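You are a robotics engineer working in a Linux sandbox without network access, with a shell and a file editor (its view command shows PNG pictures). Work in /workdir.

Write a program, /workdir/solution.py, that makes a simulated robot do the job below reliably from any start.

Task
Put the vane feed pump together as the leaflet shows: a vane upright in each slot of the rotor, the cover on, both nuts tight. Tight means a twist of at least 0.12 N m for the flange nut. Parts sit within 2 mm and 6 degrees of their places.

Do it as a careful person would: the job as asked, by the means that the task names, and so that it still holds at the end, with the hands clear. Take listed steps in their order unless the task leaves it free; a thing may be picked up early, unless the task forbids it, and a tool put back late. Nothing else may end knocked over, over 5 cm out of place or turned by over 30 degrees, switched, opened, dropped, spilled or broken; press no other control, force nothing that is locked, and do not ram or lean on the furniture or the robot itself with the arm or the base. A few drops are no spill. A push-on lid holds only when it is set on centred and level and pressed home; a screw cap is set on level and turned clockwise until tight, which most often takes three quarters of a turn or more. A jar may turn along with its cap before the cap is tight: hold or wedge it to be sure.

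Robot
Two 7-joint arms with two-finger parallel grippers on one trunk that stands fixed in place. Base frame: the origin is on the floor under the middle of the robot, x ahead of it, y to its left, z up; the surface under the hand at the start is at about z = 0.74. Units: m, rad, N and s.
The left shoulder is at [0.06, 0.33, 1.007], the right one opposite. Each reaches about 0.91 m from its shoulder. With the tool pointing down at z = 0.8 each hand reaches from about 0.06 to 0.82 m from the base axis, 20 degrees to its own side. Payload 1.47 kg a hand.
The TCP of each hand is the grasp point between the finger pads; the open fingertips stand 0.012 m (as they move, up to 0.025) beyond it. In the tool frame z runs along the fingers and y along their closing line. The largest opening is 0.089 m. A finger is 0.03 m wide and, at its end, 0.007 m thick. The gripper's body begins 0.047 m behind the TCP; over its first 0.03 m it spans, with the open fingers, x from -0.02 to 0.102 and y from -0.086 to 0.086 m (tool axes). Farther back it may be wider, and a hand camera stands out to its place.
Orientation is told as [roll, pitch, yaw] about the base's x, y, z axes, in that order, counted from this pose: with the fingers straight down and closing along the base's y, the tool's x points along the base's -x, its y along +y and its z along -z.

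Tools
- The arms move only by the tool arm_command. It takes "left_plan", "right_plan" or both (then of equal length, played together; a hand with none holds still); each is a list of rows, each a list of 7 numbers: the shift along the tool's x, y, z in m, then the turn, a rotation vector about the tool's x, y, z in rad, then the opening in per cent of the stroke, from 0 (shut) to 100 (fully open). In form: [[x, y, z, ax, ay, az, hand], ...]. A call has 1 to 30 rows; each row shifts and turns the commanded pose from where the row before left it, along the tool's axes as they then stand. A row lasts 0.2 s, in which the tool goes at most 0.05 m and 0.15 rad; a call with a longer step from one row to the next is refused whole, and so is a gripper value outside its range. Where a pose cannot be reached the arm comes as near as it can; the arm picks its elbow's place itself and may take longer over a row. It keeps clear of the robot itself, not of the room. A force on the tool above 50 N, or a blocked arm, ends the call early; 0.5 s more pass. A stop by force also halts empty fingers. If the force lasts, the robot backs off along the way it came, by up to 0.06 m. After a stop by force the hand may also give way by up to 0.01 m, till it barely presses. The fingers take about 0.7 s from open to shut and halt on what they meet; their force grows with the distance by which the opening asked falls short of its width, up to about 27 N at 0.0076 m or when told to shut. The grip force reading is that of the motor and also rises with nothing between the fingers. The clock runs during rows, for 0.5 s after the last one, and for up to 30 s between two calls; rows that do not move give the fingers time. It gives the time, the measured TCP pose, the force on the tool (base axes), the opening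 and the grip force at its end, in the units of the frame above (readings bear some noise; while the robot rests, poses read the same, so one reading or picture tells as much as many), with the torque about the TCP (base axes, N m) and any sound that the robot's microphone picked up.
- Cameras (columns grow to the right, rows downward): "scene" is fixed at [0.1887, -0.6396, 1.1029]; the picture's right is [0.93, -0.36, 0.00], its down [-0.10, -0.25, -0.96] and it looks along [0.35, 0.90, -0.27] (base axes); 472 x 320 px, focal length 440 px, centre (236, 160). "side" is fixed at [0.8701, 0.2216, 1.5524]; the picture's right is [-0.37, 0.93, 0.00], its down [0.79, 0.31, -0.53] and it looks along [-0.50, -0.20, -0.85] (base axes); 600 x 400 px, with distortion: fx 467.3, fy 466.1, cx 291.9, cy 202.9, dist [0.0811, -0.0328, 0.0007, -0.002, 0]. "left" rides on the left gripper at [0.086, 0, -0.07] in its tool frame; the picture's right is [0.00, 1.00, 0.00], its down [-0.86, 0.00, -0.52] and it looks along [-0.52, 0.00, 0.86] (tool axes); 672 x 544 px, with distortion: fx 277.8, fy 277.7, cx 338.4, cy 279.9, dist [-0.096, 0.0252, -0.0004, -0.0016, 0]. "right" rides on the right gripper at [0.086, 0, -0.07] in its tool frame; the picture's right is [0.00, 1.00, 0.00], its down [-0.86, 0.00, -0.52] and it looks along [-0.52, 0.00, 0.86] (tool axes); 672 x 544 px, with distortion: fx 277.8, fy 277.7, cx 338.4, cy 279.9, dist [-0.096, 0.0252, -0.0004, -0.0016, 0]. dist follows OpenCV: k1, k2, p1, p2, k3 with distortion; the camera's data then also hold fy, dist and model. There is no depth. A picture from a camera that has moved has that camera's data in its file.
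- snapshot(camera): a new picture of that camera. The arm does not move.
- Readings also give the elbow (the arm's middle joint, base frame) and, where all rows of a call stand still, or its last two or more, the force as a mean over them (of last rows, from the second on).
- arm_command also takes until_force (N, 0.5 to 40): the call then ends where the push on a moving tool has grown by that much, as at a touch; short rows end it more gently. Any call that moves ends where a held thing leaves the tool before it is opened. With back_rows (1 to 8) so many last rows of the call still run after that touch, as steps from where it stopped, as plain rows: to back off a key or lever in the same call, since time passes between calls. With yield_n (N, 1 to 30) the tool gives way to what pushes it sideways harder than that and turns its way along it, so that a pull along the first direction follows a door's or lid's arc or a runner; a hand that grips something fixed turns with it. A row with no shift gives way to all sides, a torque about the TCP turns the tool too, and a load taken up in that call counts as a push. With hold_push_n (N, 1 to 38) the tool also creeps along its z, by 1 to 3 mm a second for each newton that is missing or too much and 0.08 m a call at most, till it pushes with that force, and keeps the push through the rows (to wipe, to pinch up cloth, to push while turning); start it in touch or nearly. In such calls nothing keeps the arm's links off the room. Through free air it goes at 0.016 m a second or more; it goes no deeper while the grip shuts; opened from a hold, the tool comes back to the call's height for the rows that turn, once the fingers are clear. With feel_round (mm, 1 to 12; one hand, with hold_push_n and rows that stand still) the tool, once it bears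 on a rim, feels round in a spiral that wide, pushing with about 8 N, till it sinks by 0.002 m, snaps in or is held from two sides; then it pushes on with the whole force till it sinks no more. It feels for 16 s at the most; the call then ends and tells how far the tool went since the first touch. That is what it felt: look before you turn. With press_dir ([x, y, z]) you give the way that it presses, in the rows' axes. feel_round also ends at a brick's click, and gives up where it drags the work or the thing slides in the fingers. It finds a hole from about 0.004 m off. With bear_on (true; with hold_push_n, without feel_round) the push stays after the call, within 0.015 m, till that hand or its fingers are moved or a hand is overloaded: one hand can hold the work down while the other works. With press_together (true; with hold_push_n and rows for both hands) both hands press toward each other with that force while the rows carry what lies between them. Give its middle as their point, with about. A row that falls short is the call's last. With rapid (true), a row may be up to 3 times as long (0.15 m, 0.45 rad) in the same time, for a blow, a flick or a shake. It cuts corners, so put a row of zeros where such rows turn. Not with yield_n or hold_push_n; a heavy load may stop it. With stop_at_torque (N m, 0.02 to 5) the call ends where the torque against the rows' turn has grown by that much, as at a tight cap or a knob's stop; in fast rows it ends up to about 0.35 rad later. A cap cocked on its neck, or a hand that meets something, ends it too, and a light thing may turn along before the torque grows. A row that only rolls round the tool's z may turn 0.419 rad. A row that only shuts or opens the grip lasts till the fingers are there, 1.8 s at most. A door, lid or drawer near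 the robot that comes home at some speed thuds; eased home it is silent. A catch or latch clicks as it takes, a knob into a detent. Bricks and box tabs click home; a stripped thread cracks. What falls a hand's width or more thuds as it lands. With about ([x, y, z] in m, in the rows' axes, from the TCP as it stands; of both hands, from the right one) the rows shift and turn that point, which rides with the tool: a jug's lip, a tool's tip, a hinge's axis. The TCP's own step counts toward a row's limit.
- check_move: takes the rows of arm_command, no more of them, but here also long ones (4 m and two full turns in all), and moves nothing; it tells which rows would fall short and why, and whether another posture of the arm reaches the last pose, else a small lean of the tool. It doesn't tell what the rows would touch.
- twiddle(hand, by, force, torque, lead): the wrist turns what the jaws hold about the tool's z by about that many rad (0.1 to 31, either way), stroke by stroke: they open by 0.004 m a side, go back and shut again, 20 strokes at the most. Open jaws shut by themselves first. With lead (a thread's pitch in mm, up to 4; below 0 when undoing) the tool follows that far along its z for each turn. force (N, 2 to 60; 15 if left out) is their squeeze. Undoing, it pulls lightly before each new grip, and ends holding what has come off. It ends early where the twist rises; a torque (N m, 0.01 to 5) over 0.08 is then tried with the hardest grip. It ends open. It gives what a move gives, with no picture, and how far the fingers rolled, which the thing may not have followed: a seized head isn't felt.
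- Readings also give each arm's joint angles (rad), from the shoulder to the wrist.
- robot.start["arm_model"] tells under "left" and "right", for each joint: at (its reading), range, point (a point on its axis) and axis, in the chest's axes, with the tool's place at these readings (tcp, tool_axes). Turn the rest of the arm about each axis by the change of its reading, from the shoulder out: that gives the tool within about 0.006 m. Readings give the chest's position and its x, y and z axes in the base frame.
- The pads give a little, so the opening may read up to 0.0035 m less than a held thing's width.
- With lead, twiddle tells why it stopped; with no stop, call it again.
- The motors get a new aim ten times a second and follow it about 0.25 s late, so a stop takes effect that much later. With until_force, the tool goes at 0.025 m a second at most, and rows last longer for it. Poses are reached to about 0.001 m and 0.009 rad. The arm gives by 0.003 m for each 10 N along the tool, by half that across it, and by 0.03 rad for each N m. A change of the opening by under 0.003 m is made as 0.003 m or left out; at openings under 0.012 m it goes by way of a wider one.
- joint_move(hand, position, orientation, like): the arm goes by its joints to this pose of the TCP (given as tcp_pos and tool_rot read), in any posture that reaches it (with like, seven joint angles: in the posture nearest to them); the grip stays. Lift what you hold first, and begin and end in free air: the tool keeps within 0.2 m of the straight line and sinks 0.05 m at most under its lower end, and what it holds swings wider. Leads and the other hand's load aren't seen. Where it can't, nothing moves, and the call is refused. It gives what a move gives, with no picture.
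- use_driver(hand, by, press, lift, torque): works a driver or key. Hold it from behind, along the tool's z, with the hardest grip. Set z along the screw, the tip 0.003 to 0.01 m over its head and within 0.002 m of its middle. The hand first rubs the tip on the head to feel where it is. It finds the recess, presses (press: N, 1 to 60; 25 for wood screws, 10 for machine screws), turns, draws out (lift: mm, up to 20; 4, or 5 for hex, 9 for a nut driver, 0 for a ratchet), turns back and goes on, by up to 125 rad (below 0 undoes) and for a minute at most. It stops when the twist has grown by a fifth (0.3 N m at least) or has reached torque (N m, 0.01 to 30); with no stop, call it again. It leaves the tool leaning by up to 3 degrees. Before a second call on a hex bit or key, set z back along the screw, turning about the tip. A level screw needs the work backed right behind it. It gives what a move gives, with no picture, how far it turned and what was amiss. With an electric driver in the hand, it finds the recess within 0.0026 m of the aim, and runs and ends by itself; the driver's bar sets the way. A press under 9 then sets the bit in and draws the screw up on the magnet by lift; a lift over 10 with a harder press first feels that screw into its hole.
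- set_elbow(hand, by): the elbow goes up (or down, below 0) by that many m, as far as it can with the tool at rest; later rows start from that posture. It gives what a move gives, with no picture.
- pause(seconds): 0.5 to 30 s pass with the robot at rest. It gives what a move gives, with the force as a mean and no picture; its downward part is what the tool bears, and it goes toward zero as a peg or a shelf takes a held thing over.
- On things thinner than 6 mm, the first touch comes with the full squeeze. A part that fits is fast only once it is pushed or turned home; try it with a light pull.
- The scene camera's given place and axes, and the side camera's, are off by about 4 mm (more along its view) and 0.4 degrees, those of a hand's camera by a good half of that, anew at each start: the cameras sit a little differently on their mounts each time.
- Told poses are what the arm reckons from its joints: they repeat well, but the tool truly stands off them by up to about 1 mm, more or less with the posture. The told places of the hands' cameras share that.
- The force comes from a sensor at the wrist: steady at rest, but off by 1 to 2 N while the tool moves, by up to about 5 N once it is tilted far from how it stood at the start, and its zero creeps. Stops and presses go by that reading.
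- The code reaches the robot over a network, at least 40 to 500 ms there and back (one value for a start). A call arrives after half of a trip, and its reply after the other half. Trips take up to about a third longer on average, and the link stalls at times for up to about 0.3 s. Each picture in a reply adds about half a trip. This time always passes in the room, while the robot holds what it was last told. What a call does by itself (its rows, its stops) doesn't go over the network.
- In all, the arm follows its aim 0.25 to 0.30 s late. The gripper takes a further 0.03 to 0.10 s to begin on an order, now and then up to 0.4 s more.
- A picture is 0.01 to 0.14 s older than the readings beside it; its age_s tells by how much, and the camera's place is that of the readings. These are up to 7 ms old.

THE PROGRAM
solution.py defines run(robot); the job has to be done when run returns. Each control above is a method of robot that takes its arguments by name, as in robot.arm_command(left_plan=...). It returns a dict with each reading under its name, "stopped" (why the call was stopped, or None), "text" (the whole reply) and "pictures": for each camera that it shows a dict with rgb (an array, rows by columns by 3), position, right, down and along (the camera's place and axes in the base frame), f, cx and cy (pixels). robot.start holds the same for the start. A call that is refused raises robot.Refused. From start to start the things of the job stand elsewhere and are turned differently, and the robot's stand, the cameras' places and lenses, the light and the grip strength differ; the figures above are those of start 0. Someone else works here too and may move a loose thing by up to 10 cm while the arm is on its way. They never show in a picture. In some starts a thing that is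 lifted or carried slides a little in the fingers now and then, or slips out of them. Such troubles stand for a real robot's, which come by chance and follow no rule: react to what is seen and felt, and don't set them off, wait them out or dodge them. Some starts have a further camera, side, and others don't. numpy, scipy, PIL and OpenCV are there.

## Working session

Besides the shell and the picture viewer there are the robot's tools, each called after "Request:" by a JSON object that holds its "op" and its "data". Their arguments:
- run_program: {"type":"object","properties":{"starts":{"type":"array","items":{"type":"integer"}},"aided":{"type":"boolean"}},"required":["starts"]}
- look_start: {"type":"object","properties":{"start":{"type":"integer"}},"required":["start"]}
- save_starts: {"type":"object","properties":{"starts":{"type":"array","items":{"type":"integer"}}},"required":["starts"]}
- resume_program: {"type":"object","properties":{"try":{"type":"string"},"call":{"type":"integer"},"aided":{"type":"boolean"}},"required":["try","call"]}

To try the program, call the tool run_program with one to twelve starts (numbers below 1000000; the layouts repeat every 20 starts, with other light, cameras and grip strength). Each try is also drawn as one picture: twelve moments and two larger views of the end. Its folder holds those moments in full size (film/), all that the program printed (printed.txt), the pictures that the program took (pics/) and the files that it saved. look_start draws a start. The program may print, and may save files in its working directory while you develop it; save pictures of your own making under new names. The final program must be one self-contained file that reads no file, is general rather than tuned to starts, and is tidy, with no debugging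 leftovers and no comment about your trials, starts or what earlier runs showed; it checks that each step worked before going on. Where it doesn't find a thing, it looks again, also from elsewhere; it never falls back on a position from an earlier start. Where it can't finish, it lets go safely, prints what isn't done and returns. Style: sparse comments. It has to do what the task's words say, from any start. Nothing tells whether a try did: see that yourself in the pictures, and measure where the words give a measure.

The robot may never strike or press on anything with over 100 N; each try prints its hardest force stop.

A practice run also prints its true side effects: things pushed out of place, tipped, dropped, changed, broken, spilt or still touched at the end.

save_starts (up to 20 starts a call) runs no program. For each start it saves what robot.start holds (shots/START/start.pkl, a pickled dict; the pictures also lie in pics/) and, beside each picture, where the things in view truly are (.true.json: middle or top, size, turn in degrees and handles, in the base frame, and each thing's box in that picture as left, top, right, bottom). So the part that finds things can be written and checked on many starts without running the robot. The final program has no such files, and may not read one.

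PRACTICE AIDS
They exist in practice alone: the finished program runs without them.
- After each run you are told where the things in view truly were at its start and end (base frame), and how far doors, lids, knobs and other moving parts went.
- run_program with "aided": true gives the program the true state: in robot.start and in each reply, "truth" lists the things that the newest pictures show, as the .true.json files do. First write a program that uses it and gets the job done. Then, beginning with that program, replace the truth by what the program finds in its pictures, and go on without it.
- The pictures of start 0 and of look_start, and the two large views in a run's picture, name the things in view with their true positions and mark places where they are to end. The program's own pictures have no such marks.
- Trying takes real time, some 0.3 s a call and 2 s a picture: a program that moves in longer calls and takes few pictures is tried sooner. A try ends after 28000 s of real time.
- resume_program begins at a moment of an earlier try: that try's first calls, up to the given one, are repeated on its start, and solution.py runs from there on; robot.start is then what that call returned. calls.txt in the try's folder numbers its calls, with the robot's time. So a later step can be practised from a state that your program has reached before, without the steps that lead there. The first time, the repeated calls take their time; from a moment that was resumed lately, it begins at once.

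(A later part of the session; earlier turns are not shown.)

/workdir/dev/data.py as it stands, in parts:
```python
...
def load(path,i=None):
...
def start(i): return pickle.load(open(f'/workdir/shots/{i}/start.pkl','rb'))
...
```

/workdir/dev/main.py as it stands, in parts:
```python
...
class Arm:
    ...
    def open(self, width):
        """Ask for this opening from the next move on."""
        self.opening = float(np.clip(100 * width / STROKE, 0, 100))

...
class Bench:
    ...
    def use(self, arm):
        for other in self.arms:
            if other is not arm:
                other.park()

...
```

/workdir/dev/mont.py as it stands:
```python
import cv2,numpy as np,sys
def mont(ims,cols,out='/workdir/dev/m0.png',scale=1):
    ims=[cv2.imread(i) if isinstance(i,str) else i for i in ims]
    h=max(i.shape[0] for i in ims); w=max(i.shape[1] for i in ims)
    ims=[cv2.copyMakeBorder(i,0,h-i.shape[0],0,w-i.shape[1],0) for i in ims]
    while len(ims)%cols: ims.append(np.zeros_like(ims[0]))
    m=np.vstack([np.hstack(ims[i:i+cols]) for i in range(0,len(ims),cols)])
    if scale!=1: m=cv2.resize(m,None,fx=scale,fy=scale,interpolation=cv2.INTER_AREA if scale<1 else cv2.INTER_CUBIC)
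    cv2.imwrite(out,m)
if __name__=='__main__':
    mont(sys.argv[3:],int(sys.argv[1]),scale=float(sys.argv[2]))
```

View /workdir/runs/015_start32/film.png

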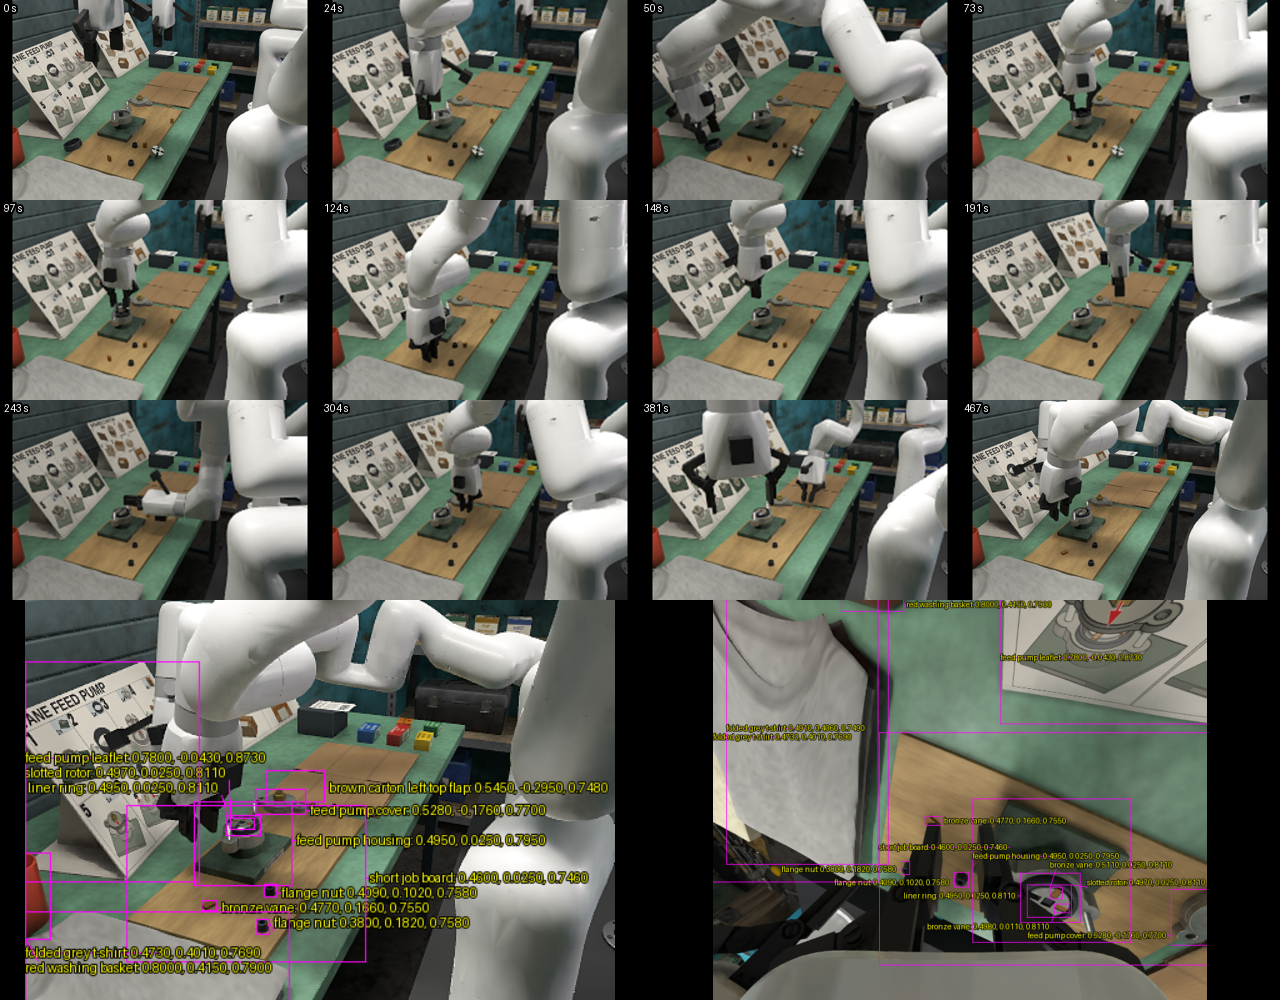

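```bash
cd /workdir/dev; cat > t_x.py <<'EOF'
import pickle,glob,numpy as np,math
import matplotlib; matplotlib.use('Agg')
EOF
python3 t_x.py 2>&1 | tail -1; cat > t_x.py <<'EOF'
import pickle,glob,numpy as np,math
np.set_printoptions(precision=2,suppress=True,linewidth=200)
R=[]
for d in sorted(glob.glob('/workdir/runs/01[45]*')):
    L=pickle.load(open(d+'/views.pkl','rb')); s=''
    for k,e in enumerate(L):
        side=1 if e['hand']=='left' else -1
        v=e['pos'][:2]-(0.06,0.33*side); az=-side*math.atan2(v[1],v[0]); q=e['joints']
        R.append((np.hypot(*v),az,q[0]-az,*q))
        s+=f" {e['hand'][0]}{q[0]-az:.1f}"
    print(d[-7:],s)
R=np.array(R)
for lo in np.arange(0.22,0.75,0.05):
    r=R[(R[:,0]>=lo)&(R[:,0]<lo+0.05)]
    if len(r): print(round(lo,2),len(r),'twist',np.percentile(r[:,2],[0,25,50,75,100]),'q1 max',r[:,3].max(),'q2',np.percentile(r[:,4],[0,50,100]))
st=pickle.load(open('/workdir/shots/0/start.pkl','rb')); print(st['arm_model']['right']['range'])
EOF
python3 t_x.py; ./lg 015_start35 '<135>' 22 | cut -c1-150; cat ik.py
```

```text
ModuleNotFoundError: No module named 'matplotlib'
_start0  r-0.1 r-0.1 r0.0 r0.2 r0.4 l0.7 l0.6 l0.7 l0.9 l1.1 l1.0 l0.8 l0.8 l0.8 l0.8 l1.1 l0.7 l0.8 l0.8 l0.6 l0.9 l1.0 l0.7 l0.7 l0.7 l0.7 r0.2 r0.3 r0.3 r0.3 l0.3 l0.4 l0.4 l0.4 l0.0 l0.0 l0.0 l0.0 l0.2 l0.2 l-0.0 l-0.0 l0.2 l0.2 l0.2 l0.2 l0.0 l-0.0 l-0.0 l0.0 l-0.1 l-0.1 l-0.1 l-0.2 l-0.3 l-0.2
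_start7  r1.6 r2.1 r2.3 r2.3 r2.1 l0.2 l0.1 l0.2 l0.4 l0.6 l0.4 l0.4 l0.4 l0.4 l0.5 l0.2 l0.1 l0.3 l0.3 l0.3 l0.2 l0.2 l0.3 l0.2 l0.4 l0.4 l0.7 l0.8 l0.5 l0.5 l0.1 l0.1 l0.2 l0.2 l-0.1 l-0.1
start27  r0.6 r0.4 r0.5 r0.7 r1.0 l0.2 l0.1 l0.2 l0.4 l0.6 l0.4 l0.4 l0.4 l0.4 l0.4 l0.2 l0.2 l0.2 l0.5 l0.6 l0.3 l0.3 l0.2 l0.1 l0.3 l0.4 l-0.0 l-0.0 l0.1 l0.1 l-0.2 l-0.2 l0.3 l0.3 l0.3 l0.3 l-0.1 l-0.1 l-0.1 l0.0 l-0.1 l-0.1 l-0.0 l0.0 r1.5 r2.1 r2.4 r2.4 r2.3 r2.0 r2.1 r2.1 r2.0 r2.2 r2.1 r2.3 r2.1
start29  r0.5 r0.3 r0.5 r0.7 r1.0 l0.6 l0.5 l0.6 l0.8 l1.2 l1.1 l0.8 l0.8 l0.8 l0.8 l1.0 l0.8 l0.8 l0.8 l1.1 l0.8 l0.8 r0.6 r0.6 r0.4 r0.4 r0.6 r0.5 r0.4 r0.4 r0.6 r0.6 l0.7 l0.4 r-0.1 r0.0 r-0.1 r-0.1 r0.1 r0.1 r-0.1 r-0.2 r-0.1 r-0.1 r-0.3 r-0.2 r-0.2 r-0.2 r-0.3 r-0.0 r-0.0 r-0.2 r-0.2 r-0.2 r-0.1 r-0.3 r-0.2
start31  r0.8 r0.7 r0.8 r0.9 r1.4 l0.3 l0.2 l0.2 l0.2 l0.4 l0.4 l0.4 l0.2 l0.3 l0.3 l0.3 l0.2 l0.3 l0.2 l0.2 l0.2 l0.3 l0.1 l0.1 l0.0 l0.0 r1.5 r0.9 r0.6 r0.7 r0.5 r0.5 r0.1 r0.1 r0.3 r0.3 r0.4 r0.4 r0.3 r0.3 r0.1 r0.1 r0.2 r0.2 r0.2 r0.4 r0.3 r0.1 r0.1 r0.1 r0.0 r0.1 r-0.2 r-0.3 r-0.3
start32  r1.0 r0.8 r0.8 r1.0 r1.3 l0.2 l0.1 l0.2 l0.4 l0.5 l0.5 l0.3 l0.3 l0.3 l0.3 l-0.1 l0.1 l0.1 l0.2 l0.2 l0.2 l0.1 l0.1 l0.1 l0.2 l0.2 l-0.2 l-0.2 l-0.1 l-0.1 l-0.1 l-0.1 l-0.1 l-0.1 l-0.1 l-0.1 l-0.1 l-0.1 l-0.0 l-0.0 l-0.1 l-0.1 l-0.0 l-0.0 l-0.1 l-0.0 r2.3 r2.1 r2.2 r2.2 r2.2 r2.2 l-0.1 l-0.1 l-0.1 l-0.1
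start35  r0.8 r0.8 r0.9 r1.1 r1.9 l0.1 l0.0 l0.1 l0.3 l0.4 l0.4 l0.4 l0.3 l0.3 l0.3 l0.3 l0.2 l0.2 l0.1 l0.1 l0.2 l0.2 l0.0 l0.0 l0.1 l0.1 l0.1 l0.1 l0.1 l0.1 r0.9 r0.8 r0.4 r0.3 r-0.2 r-0.2 r-0.1 r-0.2 r-0.4 r-0.5 r-0.3 l0.3 l0.2 l0.0 l-0.1 l0.0 r-0.5 r-0.1 r-0.5 r-0.4 l-0.2 l0.2 l-0.1 l-0.0
start37  r1.0 r0.6 r0.6 r0.7 r1.0 l0.4 l0.2 l0.3 l0.5 l0.7 l0.7 l0.7 l0.5 l0.5 l0.7 l0.7 l0.5 l0.5 l0.3 l0.3 l0.5 l0.5 r1.2 r0.9 r0.7 r0.8 r1.1 r0.8 r0.7 r0.7 r0.6 r0.5 r0.5 r0.6 r1.5 r1.0 r0.6 r0.6 r0.9 r0.9 r0.1 r0.1 r-0.1 r-0.1 r-0.0 r-0.0 l0.2 l0.0 l0.2 r0.2 r0.1 r-0.1 r-0.1 l0.2 l0.5 l0.7 l0.4 l0.7 l0.8 l0.9 r-0.3 r-0.1 r-0.1 r-0.1 l2.2 l2.2
0.22 2 twist [0.08 0.09 0.09 0.09 0.09] q1 max 0.581 q2 [-0.88 -0.7  -0.53]
0.27 7 twist [-0.1   0.11  0.27  0.28  0.4 ] q1 max 0.984 q2 [-0.55 -0.46  0.06]
0.32 24 twist [-0.52  0.02  0.34  0.68  2.31] q1 max 2.524 q2 [-0.55 -0.37  0.38]
0.37 35 twist [-0.49  0.04  0.24  0.66  2.14] q1 max 2.477 q2 [-0.28 -0.13  0.36]
0.42 59 twist [-0.45 -0.01  0.28  0.6   1.58] q1 max 2.325 q2 [-0.59  0.04  0.53]
0.47 65 twist [-0.37 -0.04  0.19  0.81  2.06] q1 max 2.367 q2 [-0.56  0.22  0.63]
0.52 124 twist [-0.3   0.03  0.34  0.72  2.13] q1 max 3.063 q2 [-1.14  0.37  0.82]
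0.57 81 twist [-0.29  0.1   0.25  0.5   2.37] q1 max 3.061 q2 [-1.15  0.52  0.91]
0.62 38 twist [-0.34  0.08  0.32  0.61  2.2 ] q1 max 3.061 q2 [-1.31  0.74  1.01]
0.67 2 twist [0.24 0.3  0.37 0.43 0.5 ] q1 max 1.058 q2 [0.89 0.99 1.08]
[[-3.05433, 3.05433], [-2.02458, 2.05949], [-3.05433, 3.05433], [-0.05236, 3.15905], [-3.05433, 3.05433], [-1.65806, 3.10669], [-3.05433, 3.05433]]
<135>VANE plan_stand right [283.74 167.83 742.94] cost 1.19 grip 0 lift 0.0
<135>[v30] locate [0.07 -0.35 -0.76 -0. 0.1 -0.] 0.91
[v31] locate [-0.3 0.62 0.05 0. 0.46 0.] 0.88
 at part [0.5 -0.85 -1.6 -0.11 0. -0.08] False
 gripped 11.1 11.0 [-0.9 0.1 1.]
<145>refused it found no way there; nothing moved
repose [1.37 0.02 -0.64 1.99 0.01 1.14 -0.01] [0.27 0.56 0.09 0. 0.11 -0.18] False
 set down [0.37 -0.66 -0.11 -0.11 -0.23 0.1] True [-0.1 0.1 1.] 11.1
VANE plan_stand right [445. 116. 755.] cost 0.34 grip 0 lift 0.0
<155>[v32] locate [-1.19 -0.47 0.65 -0. -1.66 0.] 0.83
[v33] locate [0.16 -0.08 0.21 0. 0.67 -0.] 0.85
 at part [-1.22 0.41 0.13 -0.11 -0.17 0.2] False
 gripped 11.5 11.0 [-0.6 0.1 0.7]
<164> !166 joint_move {'stopped': 'stopped (right hand): the held thing left the tool; the commanded pose is now the measured one', 'heard': 'thud', '
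repose [0.92 -0.25 -0.33 2.45 -0.28 0.68 0.56] [-37.76 68.27 15.58 19.51 -69.89 -15.42] True
<167> LOST 0.0 [434. -28.7 857.01]
repose [0.48 0.02 0.19 1.97 -0. 1.14 -0.] [-0.3 0.55 -0.41 0.11 -0. -0.17] False
[v34][v35][v36][v37][v38][v39][v40][v41][v42][v43][v44][v45][v46][v47][v48][v49][v50][v51][v52][v53]Traceback (most recent call last):
 File "solution.py", line 1591, in run
 fitter.assemble()
 ~~~~~~~~~~~~~~~^^
 File "solution.py", line 1483, in assemble
from main import *
import pickle,glob
from scipy.optimize import least_squares
np.set_printoptions(precision=2,suppress=True,linewidth=200)
S=pickle.load(open('/workdir/shots/0/start.pkl','rb'))
CH=Pose(S["chest position"], np.array(S["chest axes"]).T)
def fk(hand,q,all_=False):
    m=S['arm_model'][hand]; T=Pose(); pts=[]
    for p,a,q0,qi in zip(m['point'],m['axis'],m['at'],q):
        R=turn(*np.array(a)*(qi-q0)); p=np.array(p); pts.append(CH@(T@p)); T=T@Pose(p-R@p,R)
    P=CH@T@Pose(m['tcp'],np.array(m['tool_axes']).T)
    return (P,np.array(pts)) if all_ else P
def jac(hand,q):
    P=fk(hand,q); return np.array([departure(P,fk(hand,q+1e-4*e))/1e-4*[3,3,3,1,1,1] for e in np.eye(7)]).T
def ik(hand,goal,like):
    r=np.array(S['arm_model'][hand]['range'])
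    f=lambda q: np.r_[departure(goal,fk(hand,q))*[300,300,300,100,100,100],q-like]
    s=least_squares(f,np.clip(like,r[:,0]+.01,r[:,1]-.01),bounds=(r[:,0],r[:,1])); q=s.x
    return q,np.linalg.norm(departure(goal,fk(hand,q))[:3]),np.minimum(q-r[:,0],r[:,1]-q).min(),np.linalg.svd(jac(hand,q))[1][-1]
if __name__=='__main__':
    print(fk('right',S['right_joint angles']).pos,S['right_tcp_pos'],fk('right',S['right_joint angles']).rot)
    Hs=sorted({tuple(np.round(t['centre'][:2],3)) for i in range(20) for t in __import__('truth').truth(i) if t['name']=='feed pump housing'}); print(Hs)
    for f in sorted(glob.glob('/workdir/runs/012*/views.pkl')):
        L=pickle.load(open(f,'rb'))
        for h in ('left','right'):
            J=np.array([e['joints'] for e in L if e['hand']==h]); print(h,J.min(0),J.max(0))
    rng=np.random.default_rng(0)
    for yaw in (-30,-15,0,20,60,90):
      for xy in ((0.445,-0.075),(0.495,0.025),(0.545,0.125)):
        goal=Pose((*xy,.84),pointing_down((0,0,0),math.radians(yaw)+PI).turned(y=PI/2).rot)
        sols=[ik('right',goal,np.r_[rng.uniform(-1,2),rng.uniform(0,1.3),rng.uniform(-1.5,1.5),2,rng.uniform(-2,2),rng.uniform(-1,2),rng.uniform(-2,2)]) for _ in range(14)]
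        sols=sorted([s for s in sols if s[1]<2e-3],key=lambda s:-min(s[2],.6)*s[3])[:2]
        for q,e,m,sv in sols: print(yaw,xy,q,round(m,2),round(sv,2),fk('right',q,True)[1][[3,5]].ravel())
```

```bash
cd /workdir/dev; ls ../runs/013_start2; cut -c1-150 ../runs/013_start2/log.txt | sed -n '2,9p;18,25p;34,40p'; ./lg 015_start27 '<177>' 16 | cut -c1-140;  ./lg 015_start27 'felt' ; ./lg 015_start27 '[v46]' 16 | cut -c1-140
```

```text
calls.txt
film
film.png
log.txt
pics
printed.txt
solution.py
(0.445, -0.075) -60 94 0.36 every row is in reach
(0.445, -0.075) -40 74 0.29 every row is in reach
(0.445, -0.075) -20 54 0.24 every row is in reach
(0.445, -0.075) 0 34 0.23 every row is in reach
(0.445, -0.075) 20 14 0.24 every row is in reach
(0.445, -0.075) 40 -6 0.29 every row is in reach
(0.445, -0.075) 60 -26 0.36 every row is in reach
(0.445, -0.075) 80 -46 0.44 every row is in reach
(0.545, 0.125) -60 103 0.53 every row is in reach
(0.545, 0.125) -40 83 0.46 every row is in reach
(0.545, 0.125) -20 63 0.43 every row is in reach
(0.545, 0.125) 0 43 0.43 every row is in reach
(0.545, 0.125) 20 23 0.43 every row is in reach
(0.545, 0.125) 40 3 0.46 every row is in reach
(0.545, 0.125) 60 -17 0.53 every row is in reach
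(0.545, 0.125) 80 -37 0.61 every row is in reach
(0.445, -0.075) 0 [ 0.2   0.56 -0.25 -0.03 -0.1   0.03] [-0.52  1.41  1.02  2.72 -0.42 -1.65 -1.21] [-1.3  1.5  0.7] False
(0.495, 0.025) 0 [ 30.9    0.28  -0.61  -0.46 -10.59  -0.07] [ 2.25  1.25 -1.46  2.48  3.05  0.85 -1.83] [-1.1  1.2  0.4] False
(0.495, 0.025) 30 [ 0.3   0.97 -0.26  0.19  0.03  0.21] [ 1.89  1.21 -0.86  2.28  1.1  -0.88  0.46] [-1.2  1.1  0.3] False
(0.495, 0.025) -30 [-0.1  -0.29 -1.5  -0.09  0.06 -0.08] [ 1.13  0.48 -0.75  2.43  2.43  1.54 -2.68] [-1.4  1.5  0.4] False
<177>COVER plan_fit left [412.27 -93.54 751.9] cost 0.16 grip 0.0 lift 0.0
<177>[v36] locate [-0.22 -0.1 0.22 0. 0. 0.06] 0.7
[v37] locate [-0.18 0.07 0.1 0. 0. -0.01] 0.7
 at part [-0.15 -0.15 0.41 -0.1 -0. -0.03] False
 gripped 21.9 22.0 [-0.3 0.1 0.2]
 !186 arm_command {'stopped': 'stopped in row 3 (left hand): the held thing left the tool; the commanded pose is now the measured one', 'sto
<186><187> LOST 0.0 [544.99 -24.5 889.78]
[v38][v39] spot cover [413.45 -95.06 752.] 0.0 0.82
COVER plan_fit left [413.45 -95.06 752.] cost 0.16 grip 0.0 lift 0.0
<193>[v40] locate [0.26 -0.18 0.38 0.01 -0. 0.01] 0.69
[v41] locate [-0. -0.07 -0.01 0.01 0. 0.02] 0.69
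 at part [0.55 1.1 0.76 -0.1 -0.13 -0.15] False
 gripped 21.9 22.0 [0. 0.2 -0.2]
<202>[v42] in hand [0.32 -0.04 -0.03 0.23 0.29 0.38] 0.62
 housing [0.32 -0.34 -1.74 0. 0. 0.05] 0.74
 stray [-0.64 0.09 0.]
 felt [2.36 -1.39 -9.84 -0.32 -0. -0.1] 2]
<225>[v46] in hand [-0.02 -0.02 -0.1 -0.06 0.45 0.2] 0.77
 housing [-0.02 -1.88 -2.15 -0. -0. -0.12] 0.76
 stray [-0.21 0.16 0.]
 down [0.19 -0.34 -19.15 -0.06 -0.01 0.06] True [0.1 0. 0.8] 14.1
[v47] in hand [0.04 0.02 -0.02 -0.09 0.24 0.21] 0.62
 housing [0.06 -1.9 -1.59 -0.01 -0.01 -0.15] 0.74
 stray [-0.35 -0.57 0.]
 down [0.15 0.14 -18.61 -0.14 0.11 0.24] True [0. -0.1 1.1] 14.1
 !234 arm_command {'stopped': 'stopped in row 2 (right hand): it sank and bears again, or is held from two sides; the commanded pose is now 
 felt [2.36 -1.39 -9.84 -0.32 -0. -0.1] 2]
the right tool went since the first touch: [-0.0008, 0.0022, -0.0088]
chest position: [0.0, 0.0001, 1.0071]
chest axes: [[1.0, 0.0, 0.0], [0.0, 1.0, 0.0], [0.0, 0.0, 1.0]]
stopped in row 2 (right hand): it sank and bears again, or is held from two sides; the commanded pose is now the measured one
 pressed 9.01 True [0.6 -0.4 0.7] 10.5
[v48] check [1.45 0.6 0.02 0.04 -0.4 1.3] 0.79 0.7 [[0. 1. 1. 0.]]
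```

```bash
cd /workdir/dev; ./lg 015_start37 '<222>' 60 | cut -c1-140 | grep -v locate; python3 show.py 015_start37 44:50 45:50 47:50 48:50 50:50 52:50
```

```text
<222>FLANGE NUT plan_shift right [445.15 -149.32 747.97] cost 4.8 grip 4.0 lift 0.0
 at part [0.31 -0.13 1.01 -0.07 0.17 -0.22] False
 gripped 0.0 17.8 [-0.3 0.7 7.8]
FLANGE NUT plan_shift left [444.64 -149.81 747.48] cost 6.5 grip 4.9 lift 0.0
 at part [0.28 -0.31 0.54 0.16 0.11 -0.15] False
 gripped 0.0 17.8 [-0.4 -0.5 6.4]
FLANGE NUT plan_shift left [446.86 -151.9 747.56] cost 8.21 grip 4.0 lift 0.0
<243>[v48] not there [-0.67 0.61 3.59 -0. 5.01 -0.86] 0.46
 spot flange nut [446.51 -158.73 748.03] 99.69 0.63
FLANGE NUT plan_shift right [446.51 -158.73 748.03] cost 7.13 grip 4.0 lift 0.0
 at part [6. 2.23 -6.44 -0.07 0.17 -0.16] True
FLANGE NUT plan_shift right [445.69 -158.93 748.19] cost 8.35 grip 4.0 lift 0.0
 at part [-0.44 0.15 -3.06 0.12 -0.23 -0.16] True
FLANGE NUT plan_shift left [445.94 -159.31 747.64] cost 9.77 grip 4.0 lift 0.0
 at part [0.92 -1.27 -0.55 -0.09 -0.23 0.08] False
 gripped 0.0 17.8 [0.3 -0.2 -0.4]
FLANGE NUT plan_shift left [445.88 -158.71 748.37] cost 11.09 grip 4.0 lift 0.0
 at part [-1.02 0.9 -0.39 0.12 0.4 0.02] False
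 gripped 0.0 17.8 [0.8 -1.1 3.7]
FLANGE NUT plan_shift left [447.09 -158.86 748.75] cost 13.25 grip 6.7 lift 0.0
<284>[v57] not there [-1.44 0.1 0.56 -0. -5.41 0.93] 0.35
 spot flange nut [445.01 -149.59 748.04] 99.7 0.77
FLANGE NUT plan_shift left [445.01 -149.59 748.04] cost 13.28 grip 6.7 lift 0.0
 at part [-1.28 1. -0.94 -0.05 0.17 0.15] False
 gripped 0.0 17.8 [0.3 -0.6 -0.9]
FLANGE NUT plan_shift right [445.02 -149.96 748.5] cost 14.17 grip 4.0 lift 0.0
 at part [2.19 0.26 -8.47 0.05 -0.17 -0.18] True
FLANGE NUT plan_shift right [444.45 -150.42 747.86] cost 16.06 grip 6.8 lift 0.0
 at part [-1.68 -0. -3.1 -0.2 0.06 0.1] True
FLANGE NUT plan_shift left [444.52 -150.01 747.04] cost 15.78 grip 4.0 lift 0.0
 at part [-68.65 0.94 -83.84 0.15 14.76 -3.49] False
Traceback (most recent call last):
 File "solution.py", line 1591, in run
 fitter.assemble()
 ~~~~~~~~~~~~~~~^^
 File "solution.py", line 1483, in assemble
 self.finish()
 ~~~~~~~~~~~^^
 File "solution.py", line 1487, in finish
 self.fit(shape)
```

View /workdir/dev/m0.png

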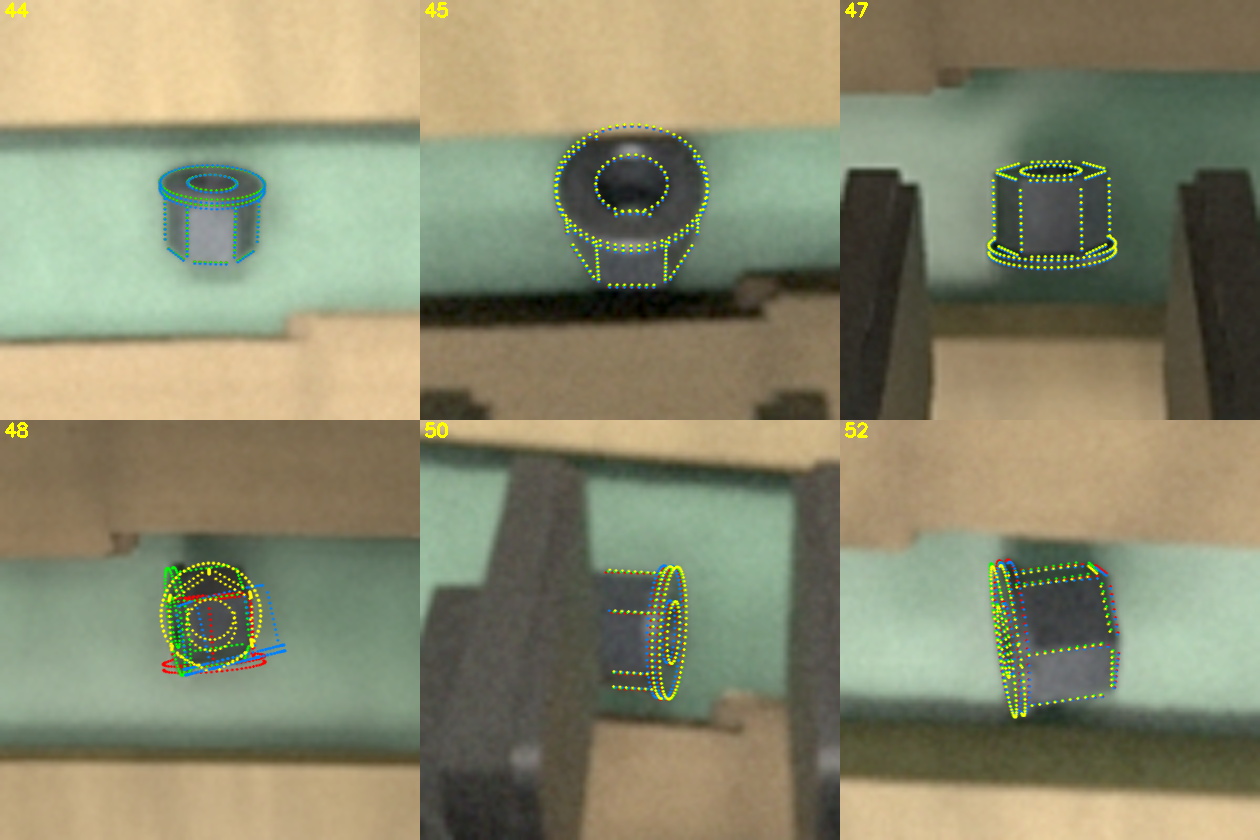

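```bash
cd /workdir/dev; ls; wc -l src/*; cat src/10_geometry.py src/20_models.py
```

```text
ba.pkl
build.py
cal.pkl
data.py
ed.py
fing.py
found.pkl
hpar.pkl
hpar2.pkl
ik.py
lg
lib0.py
m0.png
m1.png
main.py
meas.py
meas2.py
meas3.py
mont.py
show.py
src
t_cal.py
t_cal2.py
t_cal3.py
t_col.py
t_dbg.py
t_find.py
t_housing.py
t_map.py
t_nut.py
t_plan.py
t_x.py
truth.py
vis0.py
x_collect.py
x_log.py
x_run.py
x_t.py
   85 src/10_geometry.py
  147 src/20_models.py
  292 src/30_vision.py
  142 src/35_find.py
  197 src/40_arm.py
  149 src/50_bench.py
  225 src/60_plan.py
  255 src/70_work.py
 1492 total
"""Assemble the vane feed pump: liner ring, rotor, four vanes, cover and two flange nuts."""
import dataclasses
import functools
import itertools
import math

import cv2
import numpy as np
from scipy import ndimage
from scipy.spatial.transform import Rotation

MM = 1e-3
PI = math.pi
UP = np.array([0.0, 0.0, 1.0])
TOOL_DOWN = np.diag([-1.0, 1.0, -1.0])
TABLE_Z = 0.74
BOARD_Z = TABLE_Z + 12 * MM
HOUSING_Z = BOARD_Z + 58 * MM
STROKE = 88.8 * MM


class Trouble(Exception):
    """A step cannot be finished."""


# ---------------------------------------------------------------- geometry

def turn(x=0.0, y=0.0, z=0.0):
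    return Rotation.from_rotvec([x, y, z]).as_matrix()


def rotvec(rot):
    return Rotation.from_matrix(rot).as_rotvec()


def unit(v):
    return v / np.maximum(np.linalg.norm(v, axis=-1, keepdims=True), 1e-12)


def swing(a, b):
    """Rotation vector of the shortest turn from unit vector a to unit vector b."""
    axis = np.cross(a, b)
    return unit(axis) * math.atan2(np.linalg.norm(axis), a @ b)


def level(rot):
    """The rotation with its z axis swung upright."""
    return turn(*swing(rot[:, 2], UP)) @ rot


def apart(a, b):
    return math.hypot(a[0] - b[0], a[1] - b[1])


class Pose:
    def __init__(self, pos=(0.0, 0.0, 0.0), rot=np.eye(3)):
        self.pos = np.array(pos, float)
        self.rot = np.array(rot, float)

    def __matmul__(self, other):
        if isinstance(other, Pose):
            return Pose(self.pos + self.rot @ other.pos, self.rot @ other.rot)
        return np.asarray(other) @ self.rot.T + self.pos

    def inv(self):
        return Pose(-self.rot.T @ self.pos, self.rot.T)

    def moved(self, x=0.0, y=0.0, z=0.0):
        return Pose(self.pos + (x, y, z), self.rot)

    def along(self, x=0.0, y=0.0, z=0.0):
        return Pose(self @ (x, y, z), self.rot)

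    def turned(self, x=0.0, y=0.0, z=0.0):
        return Pose(self.pos, self.rot @ turn(x, y, z))

    @property
    def tilt(self):
        return math.acos(np.clip(self.rot[2, 2], -1, 1))


def pointing_down(pos, yaw):
    return Pose(pos, turn(z=yaw) @ TOOL_DOWN)


# ---------------------------------------------------------------- models (outlines in mm)

def circle(r, x=0.0, y=0.0):
    a = np.linspace(0, 2 * PI, 64, endpoint=False)
    return np.c_[x + r * np.cos(a), y + r * np.sin(a)]


def rect(w, h, x=0.0, y=0.0):
    return np.array([[-w, -h], [w, -h], [w, h], [-w, h]]) / 2 + (x, y)


def hexagon(flats):
    a = np.arange(6) * PI / 3
    return flats / math.sqrt(3) * np.c_[np.cos(a), np.sin(a)]


class Shape:
    """A solid painted as layers (outline, bottom, top); a layer without height is a hole."""

    def __init__(self, layers, step, cell=0.2, lowest_edge=-99.0, underside=None):
        self.cell = cell
        self.half = max(np.abs(outline).max() for outline, _, _ in layers) + 2
        self.label = np.zeros((int(2 * self.half / cell) + 1,) * 2, np.uint8)
        for i, (outline, _, _) in enumerate(layers, 1):
            corners = np.round((outline[:, ::-1] + self.half) / cell * 16).astype(np.int32)
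            cv2.fillPoly(self.label, [corners], i, shift=4)
        spans = [(np.inf, -np.inf)] + [(lo, hi) if hi > lo else (np.inf, -np.inf) for _, lo, hi in layers]
        self.bottoms, self.tops = np.array(spans).T
        self.bottom = ndimage.maximum_filter(self.bottoms[self.label], 4)
        self.top = ndimage.minimum_filter(self.tops[self.label], 4)
        edges = np.array([e for i, layer in enumerate(layers, 1) for e in self.edges(i, layer[0], step)])
        edges = edges[edges[:, 2] >= lowest_edge]
        self.points, self.tangents = edges[:, :3] * MM, edges[:, 3:]
        self.slabs = [np.array([(*p, z) for z in (lo, hi) for p in outline]) * MM
                      for outline, lo, hi in layers if hi > lo]
        if underside is not None:
            self.slabs[0][:len(layers[0][0]), 2] = underside * MM
        self.corners = np.vstack(self.slabs)
        self.radius = np.linalg.norm(self.corners, axis=1).max()

    def index(self, xy):
        ij = np.clip(np.round((xy + self.half) / self.cell).astype(int), 0, len(self.label) - 1)
        return ij[..., 0], ij[..., 1]

    def edges(self, layer, outline, step):
        sides = np.roll(outline, -1, 0) - outline
        lengths = np.linalg.norm(sides, axis=1)
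        ends = np.cumsum(lengths)
        angular = len(outline) < 12
        for s in np.arange(step / 2, ends[-1], step):
            k = np.searchsorted(ends, s)
            run = s - ends[k] + lengths[k]
            if angular and min(run, lengths[k] - run) < 0.7:
                continue
            t = sides[k] / lengths[k]
            p = outline[k] + run * t
            pair = [self.label[self.index(p + d * self.cell * np.array([t[1], -t[0]]))] for d in (-2, 2)]
            if layer not in pair:
                continue
            heights = list(self.tops[pair]) if self.tops[pair[0]] != self.tops[pair[1]] else []
            if self.bottoms[pair[0]] != self.bottoms[pair[1]]:
                heights.append(self.bottoms[pair].min())
            yield from ((*p, z, *t, 0) for z in heights if np.isfinite(z))
        for p in outline if angular and np.isfinite(self.tops[layer]) else ():
            out = unit(p - outline.mean(0)) * 3 * self.cell
            if self.label[self.index(p - out)] == layer:
                foot = max(self.bottoms[layer], self.tops[self.label[self.index(p + out)]])
                yield from ((*p, z, 0, 0, 1) for z in np.arange(foot + 1, self.tops[layer] - 0.7, step))

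    def blocks(self, points, eye):
        """Which points are hidden from the eye by this solid; all in its own frame."""
        steps = np.r_[np.arange(0.8, 10, 0.7), np.arange(10, 40, 1.5), np.arange(40, 130, 3.0)]
        ray = points[:, None] / MM + unit(eye - points)[:, None] * steps[:, None]
        ij = self.index(ray[..., :2])
        return ((ray[..., 2] < self.top[ij] - 0.1) & (ray[..., 2] > self.bottom[ij] + 0.1)).any(1)


STUD_Y, STUD_TOP = 43.1 * MM, 28 * MM
SHAFT_X, SHAFT_TOP = 2.4 * MM, 6 * MM
BORE_DEPTH = 8 * MM
STACK = 18 * MM
COVER_GAP = STACK - 2 * BORE_DEPTH
EAR, NUT_HEIGHT = 10 * MM, 12 * MM

WEB = np.array([(-11.5, -39), (11.5, -39), (16.5, -30), (16.5, 30), (11.5, 39), (-11.5, 39), (-16.5, 30), (-16.5, -30)])
SLOTS = [rect(13, 6.7, 14.6), rect(13, 6.7, -14.6), rect(6.7, 13, 0, 14.6), rect(6.7, 13, 0, -14.6)]

BOARD = Shape([(rect(220, 420), -12, 0)], step=6, cell=1.0, lowest_edge=-0.5)
PLATE = Shape([(rect(110, 140), -58, -44.5)], step=4, cell=0.5, lowest_edge=-45)
HOUSING = Shape([(WEB, -22, 0), (circle(12.5, 0, 43.1), -22, 0), (circle(12.5, 0, -43.1), -22, 0),
                 (circle(34), -22, 0), (circle(27.4), -22, -8.1), (rect(10, 10, 2.4), -22, 5.8),
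                 (circle(3.3, 0, 43.1), -22, 28), (circle(3.3, 0, -43.1), -22, 28)], step=1.8, lowest_edge=-10)
RING = Shape([(circle(27), -8.3, 8.3), (circle(22.9), 0, 0)], step=2)
ROTOR = Shape([(circle(19.1), -9, 9), (rect(10.5, 10.5), 0, 0)] + [(slot, 0, 0) for slot in SLOTS], step=1.2)
VANE = Shape([(rect(11, 6), -9, 9)], step=0.9)
COVER = Shape([(WEB, 0, 9.8), (circle(12.5, 0, 43.1), 0, 9.8), (circle(12.5, 0, -43.1), 0, 9.8),
               (circle(4.8, 0, 43.1), 0, 0), (circle(4.8, 0, -43.1), 0, 0), (circle(33.9), 0, 14.3),
               (hexagon(21), 0, 28.3), (circle(6.7), 0, 36.5), (circle(4.2), 0, 28.3)], step=1.8)
NUT = Shape([(circle(8.9), -5.4, -4.4), (hexagon(14), -5.4, 6), (circle(4.2), 0, 0)], step=0.9, underside=-6)
NAMES = {RING: "liner ring", ROTOR: "rotor", VANE: "vane", COVER: "cover", NUT: "flange nut"}


class Body:
    def __init__(self, shape, pose, support=0.0):
        self.shape, self.pose, self.support, self.leaning = shape, pose, support, False

    @property
    def pos(self):
        return self.pose.pos

    @property
    def top(self):
        return (self.pose @ self.shape.corners)[:, 2].max()

    @property
    def lying(self):
        return abs(self.pose.tilt - PI / 2) < 0.7


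def fingertip(width):
    """How far the fingertips stand beyond the TCP; the fingers swing on links."""
    return math.sqrt((55 * MM) ** 2 - (width / 2 - 8.9 * MM) ** 2) - 30 * MM


def hand_boxes(narrow, wide):
    """Boxes (x0, x1, y0, y1, z0, z1) round the hand while it opens from narrow to wide."""
    a, b = narrow / MM / 2, wide / MM / 2
    t = max(fingertip(narrow), fingertip(wide)) / MM
    finger = [(-16, 16, a, b + 6.7, t - 40, t), (-8.5, 8.5, a + 6, b + 13, t - 45, t - 7),
              (-16, 16, min(a + 3, 14), b + 17, t - 75, t - 37), (-9, 9, a + 15, b + 32, t - 75, t - 46),
              (-9, 9, a + 30, b + 48, t - 90, t - 55)]
    mirrored = [(x0, x1, -y1, -y0, z0, z1) for x0, x1, y0, y1, z0, z1 in finger]
    body = [(-22, 30, -52, 52, -70, -40), (-37, 37, -52, 52, -150, -62), (-62, -30, -25, 25, -135, -72),
            (68, 104, -20, 20, -95, -47), (-48, 48, -48, 48, -290, -150)]
    return np.array([box for pair in zip(finger, mirrored) for box in pair] + body) * MM


def pad_edges():
    """Outline of the wide open pads as the hand camera sees it: points and tangents in the tool frame."""
    y, t = STROKE / MM / 2, fingertip(STROKE) / MM
    lines = [((-11, y + 0.5, t - 0.6), (11, y + 0.5, t - 0.6)), ((-15, y + 0.45, t - 30), (-15, y + 0.45, t - 6)),
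             ((16, y + 7, t - 15), (16, y + 7, t - 4)), ((15, y + 3.2, t - 1), (15, y + 6, t - 1))]
    ends = np.array([np.array(line) * (1, side, 1) for line in lines for side in (1, -1)]) * MM
    points = np.vstack([np.linspace(a, b, 10) for a, b in ends])
    return points, np.repeat(unit(ends[:, 1] - ends[:, 0]), 10, axis=0)
```

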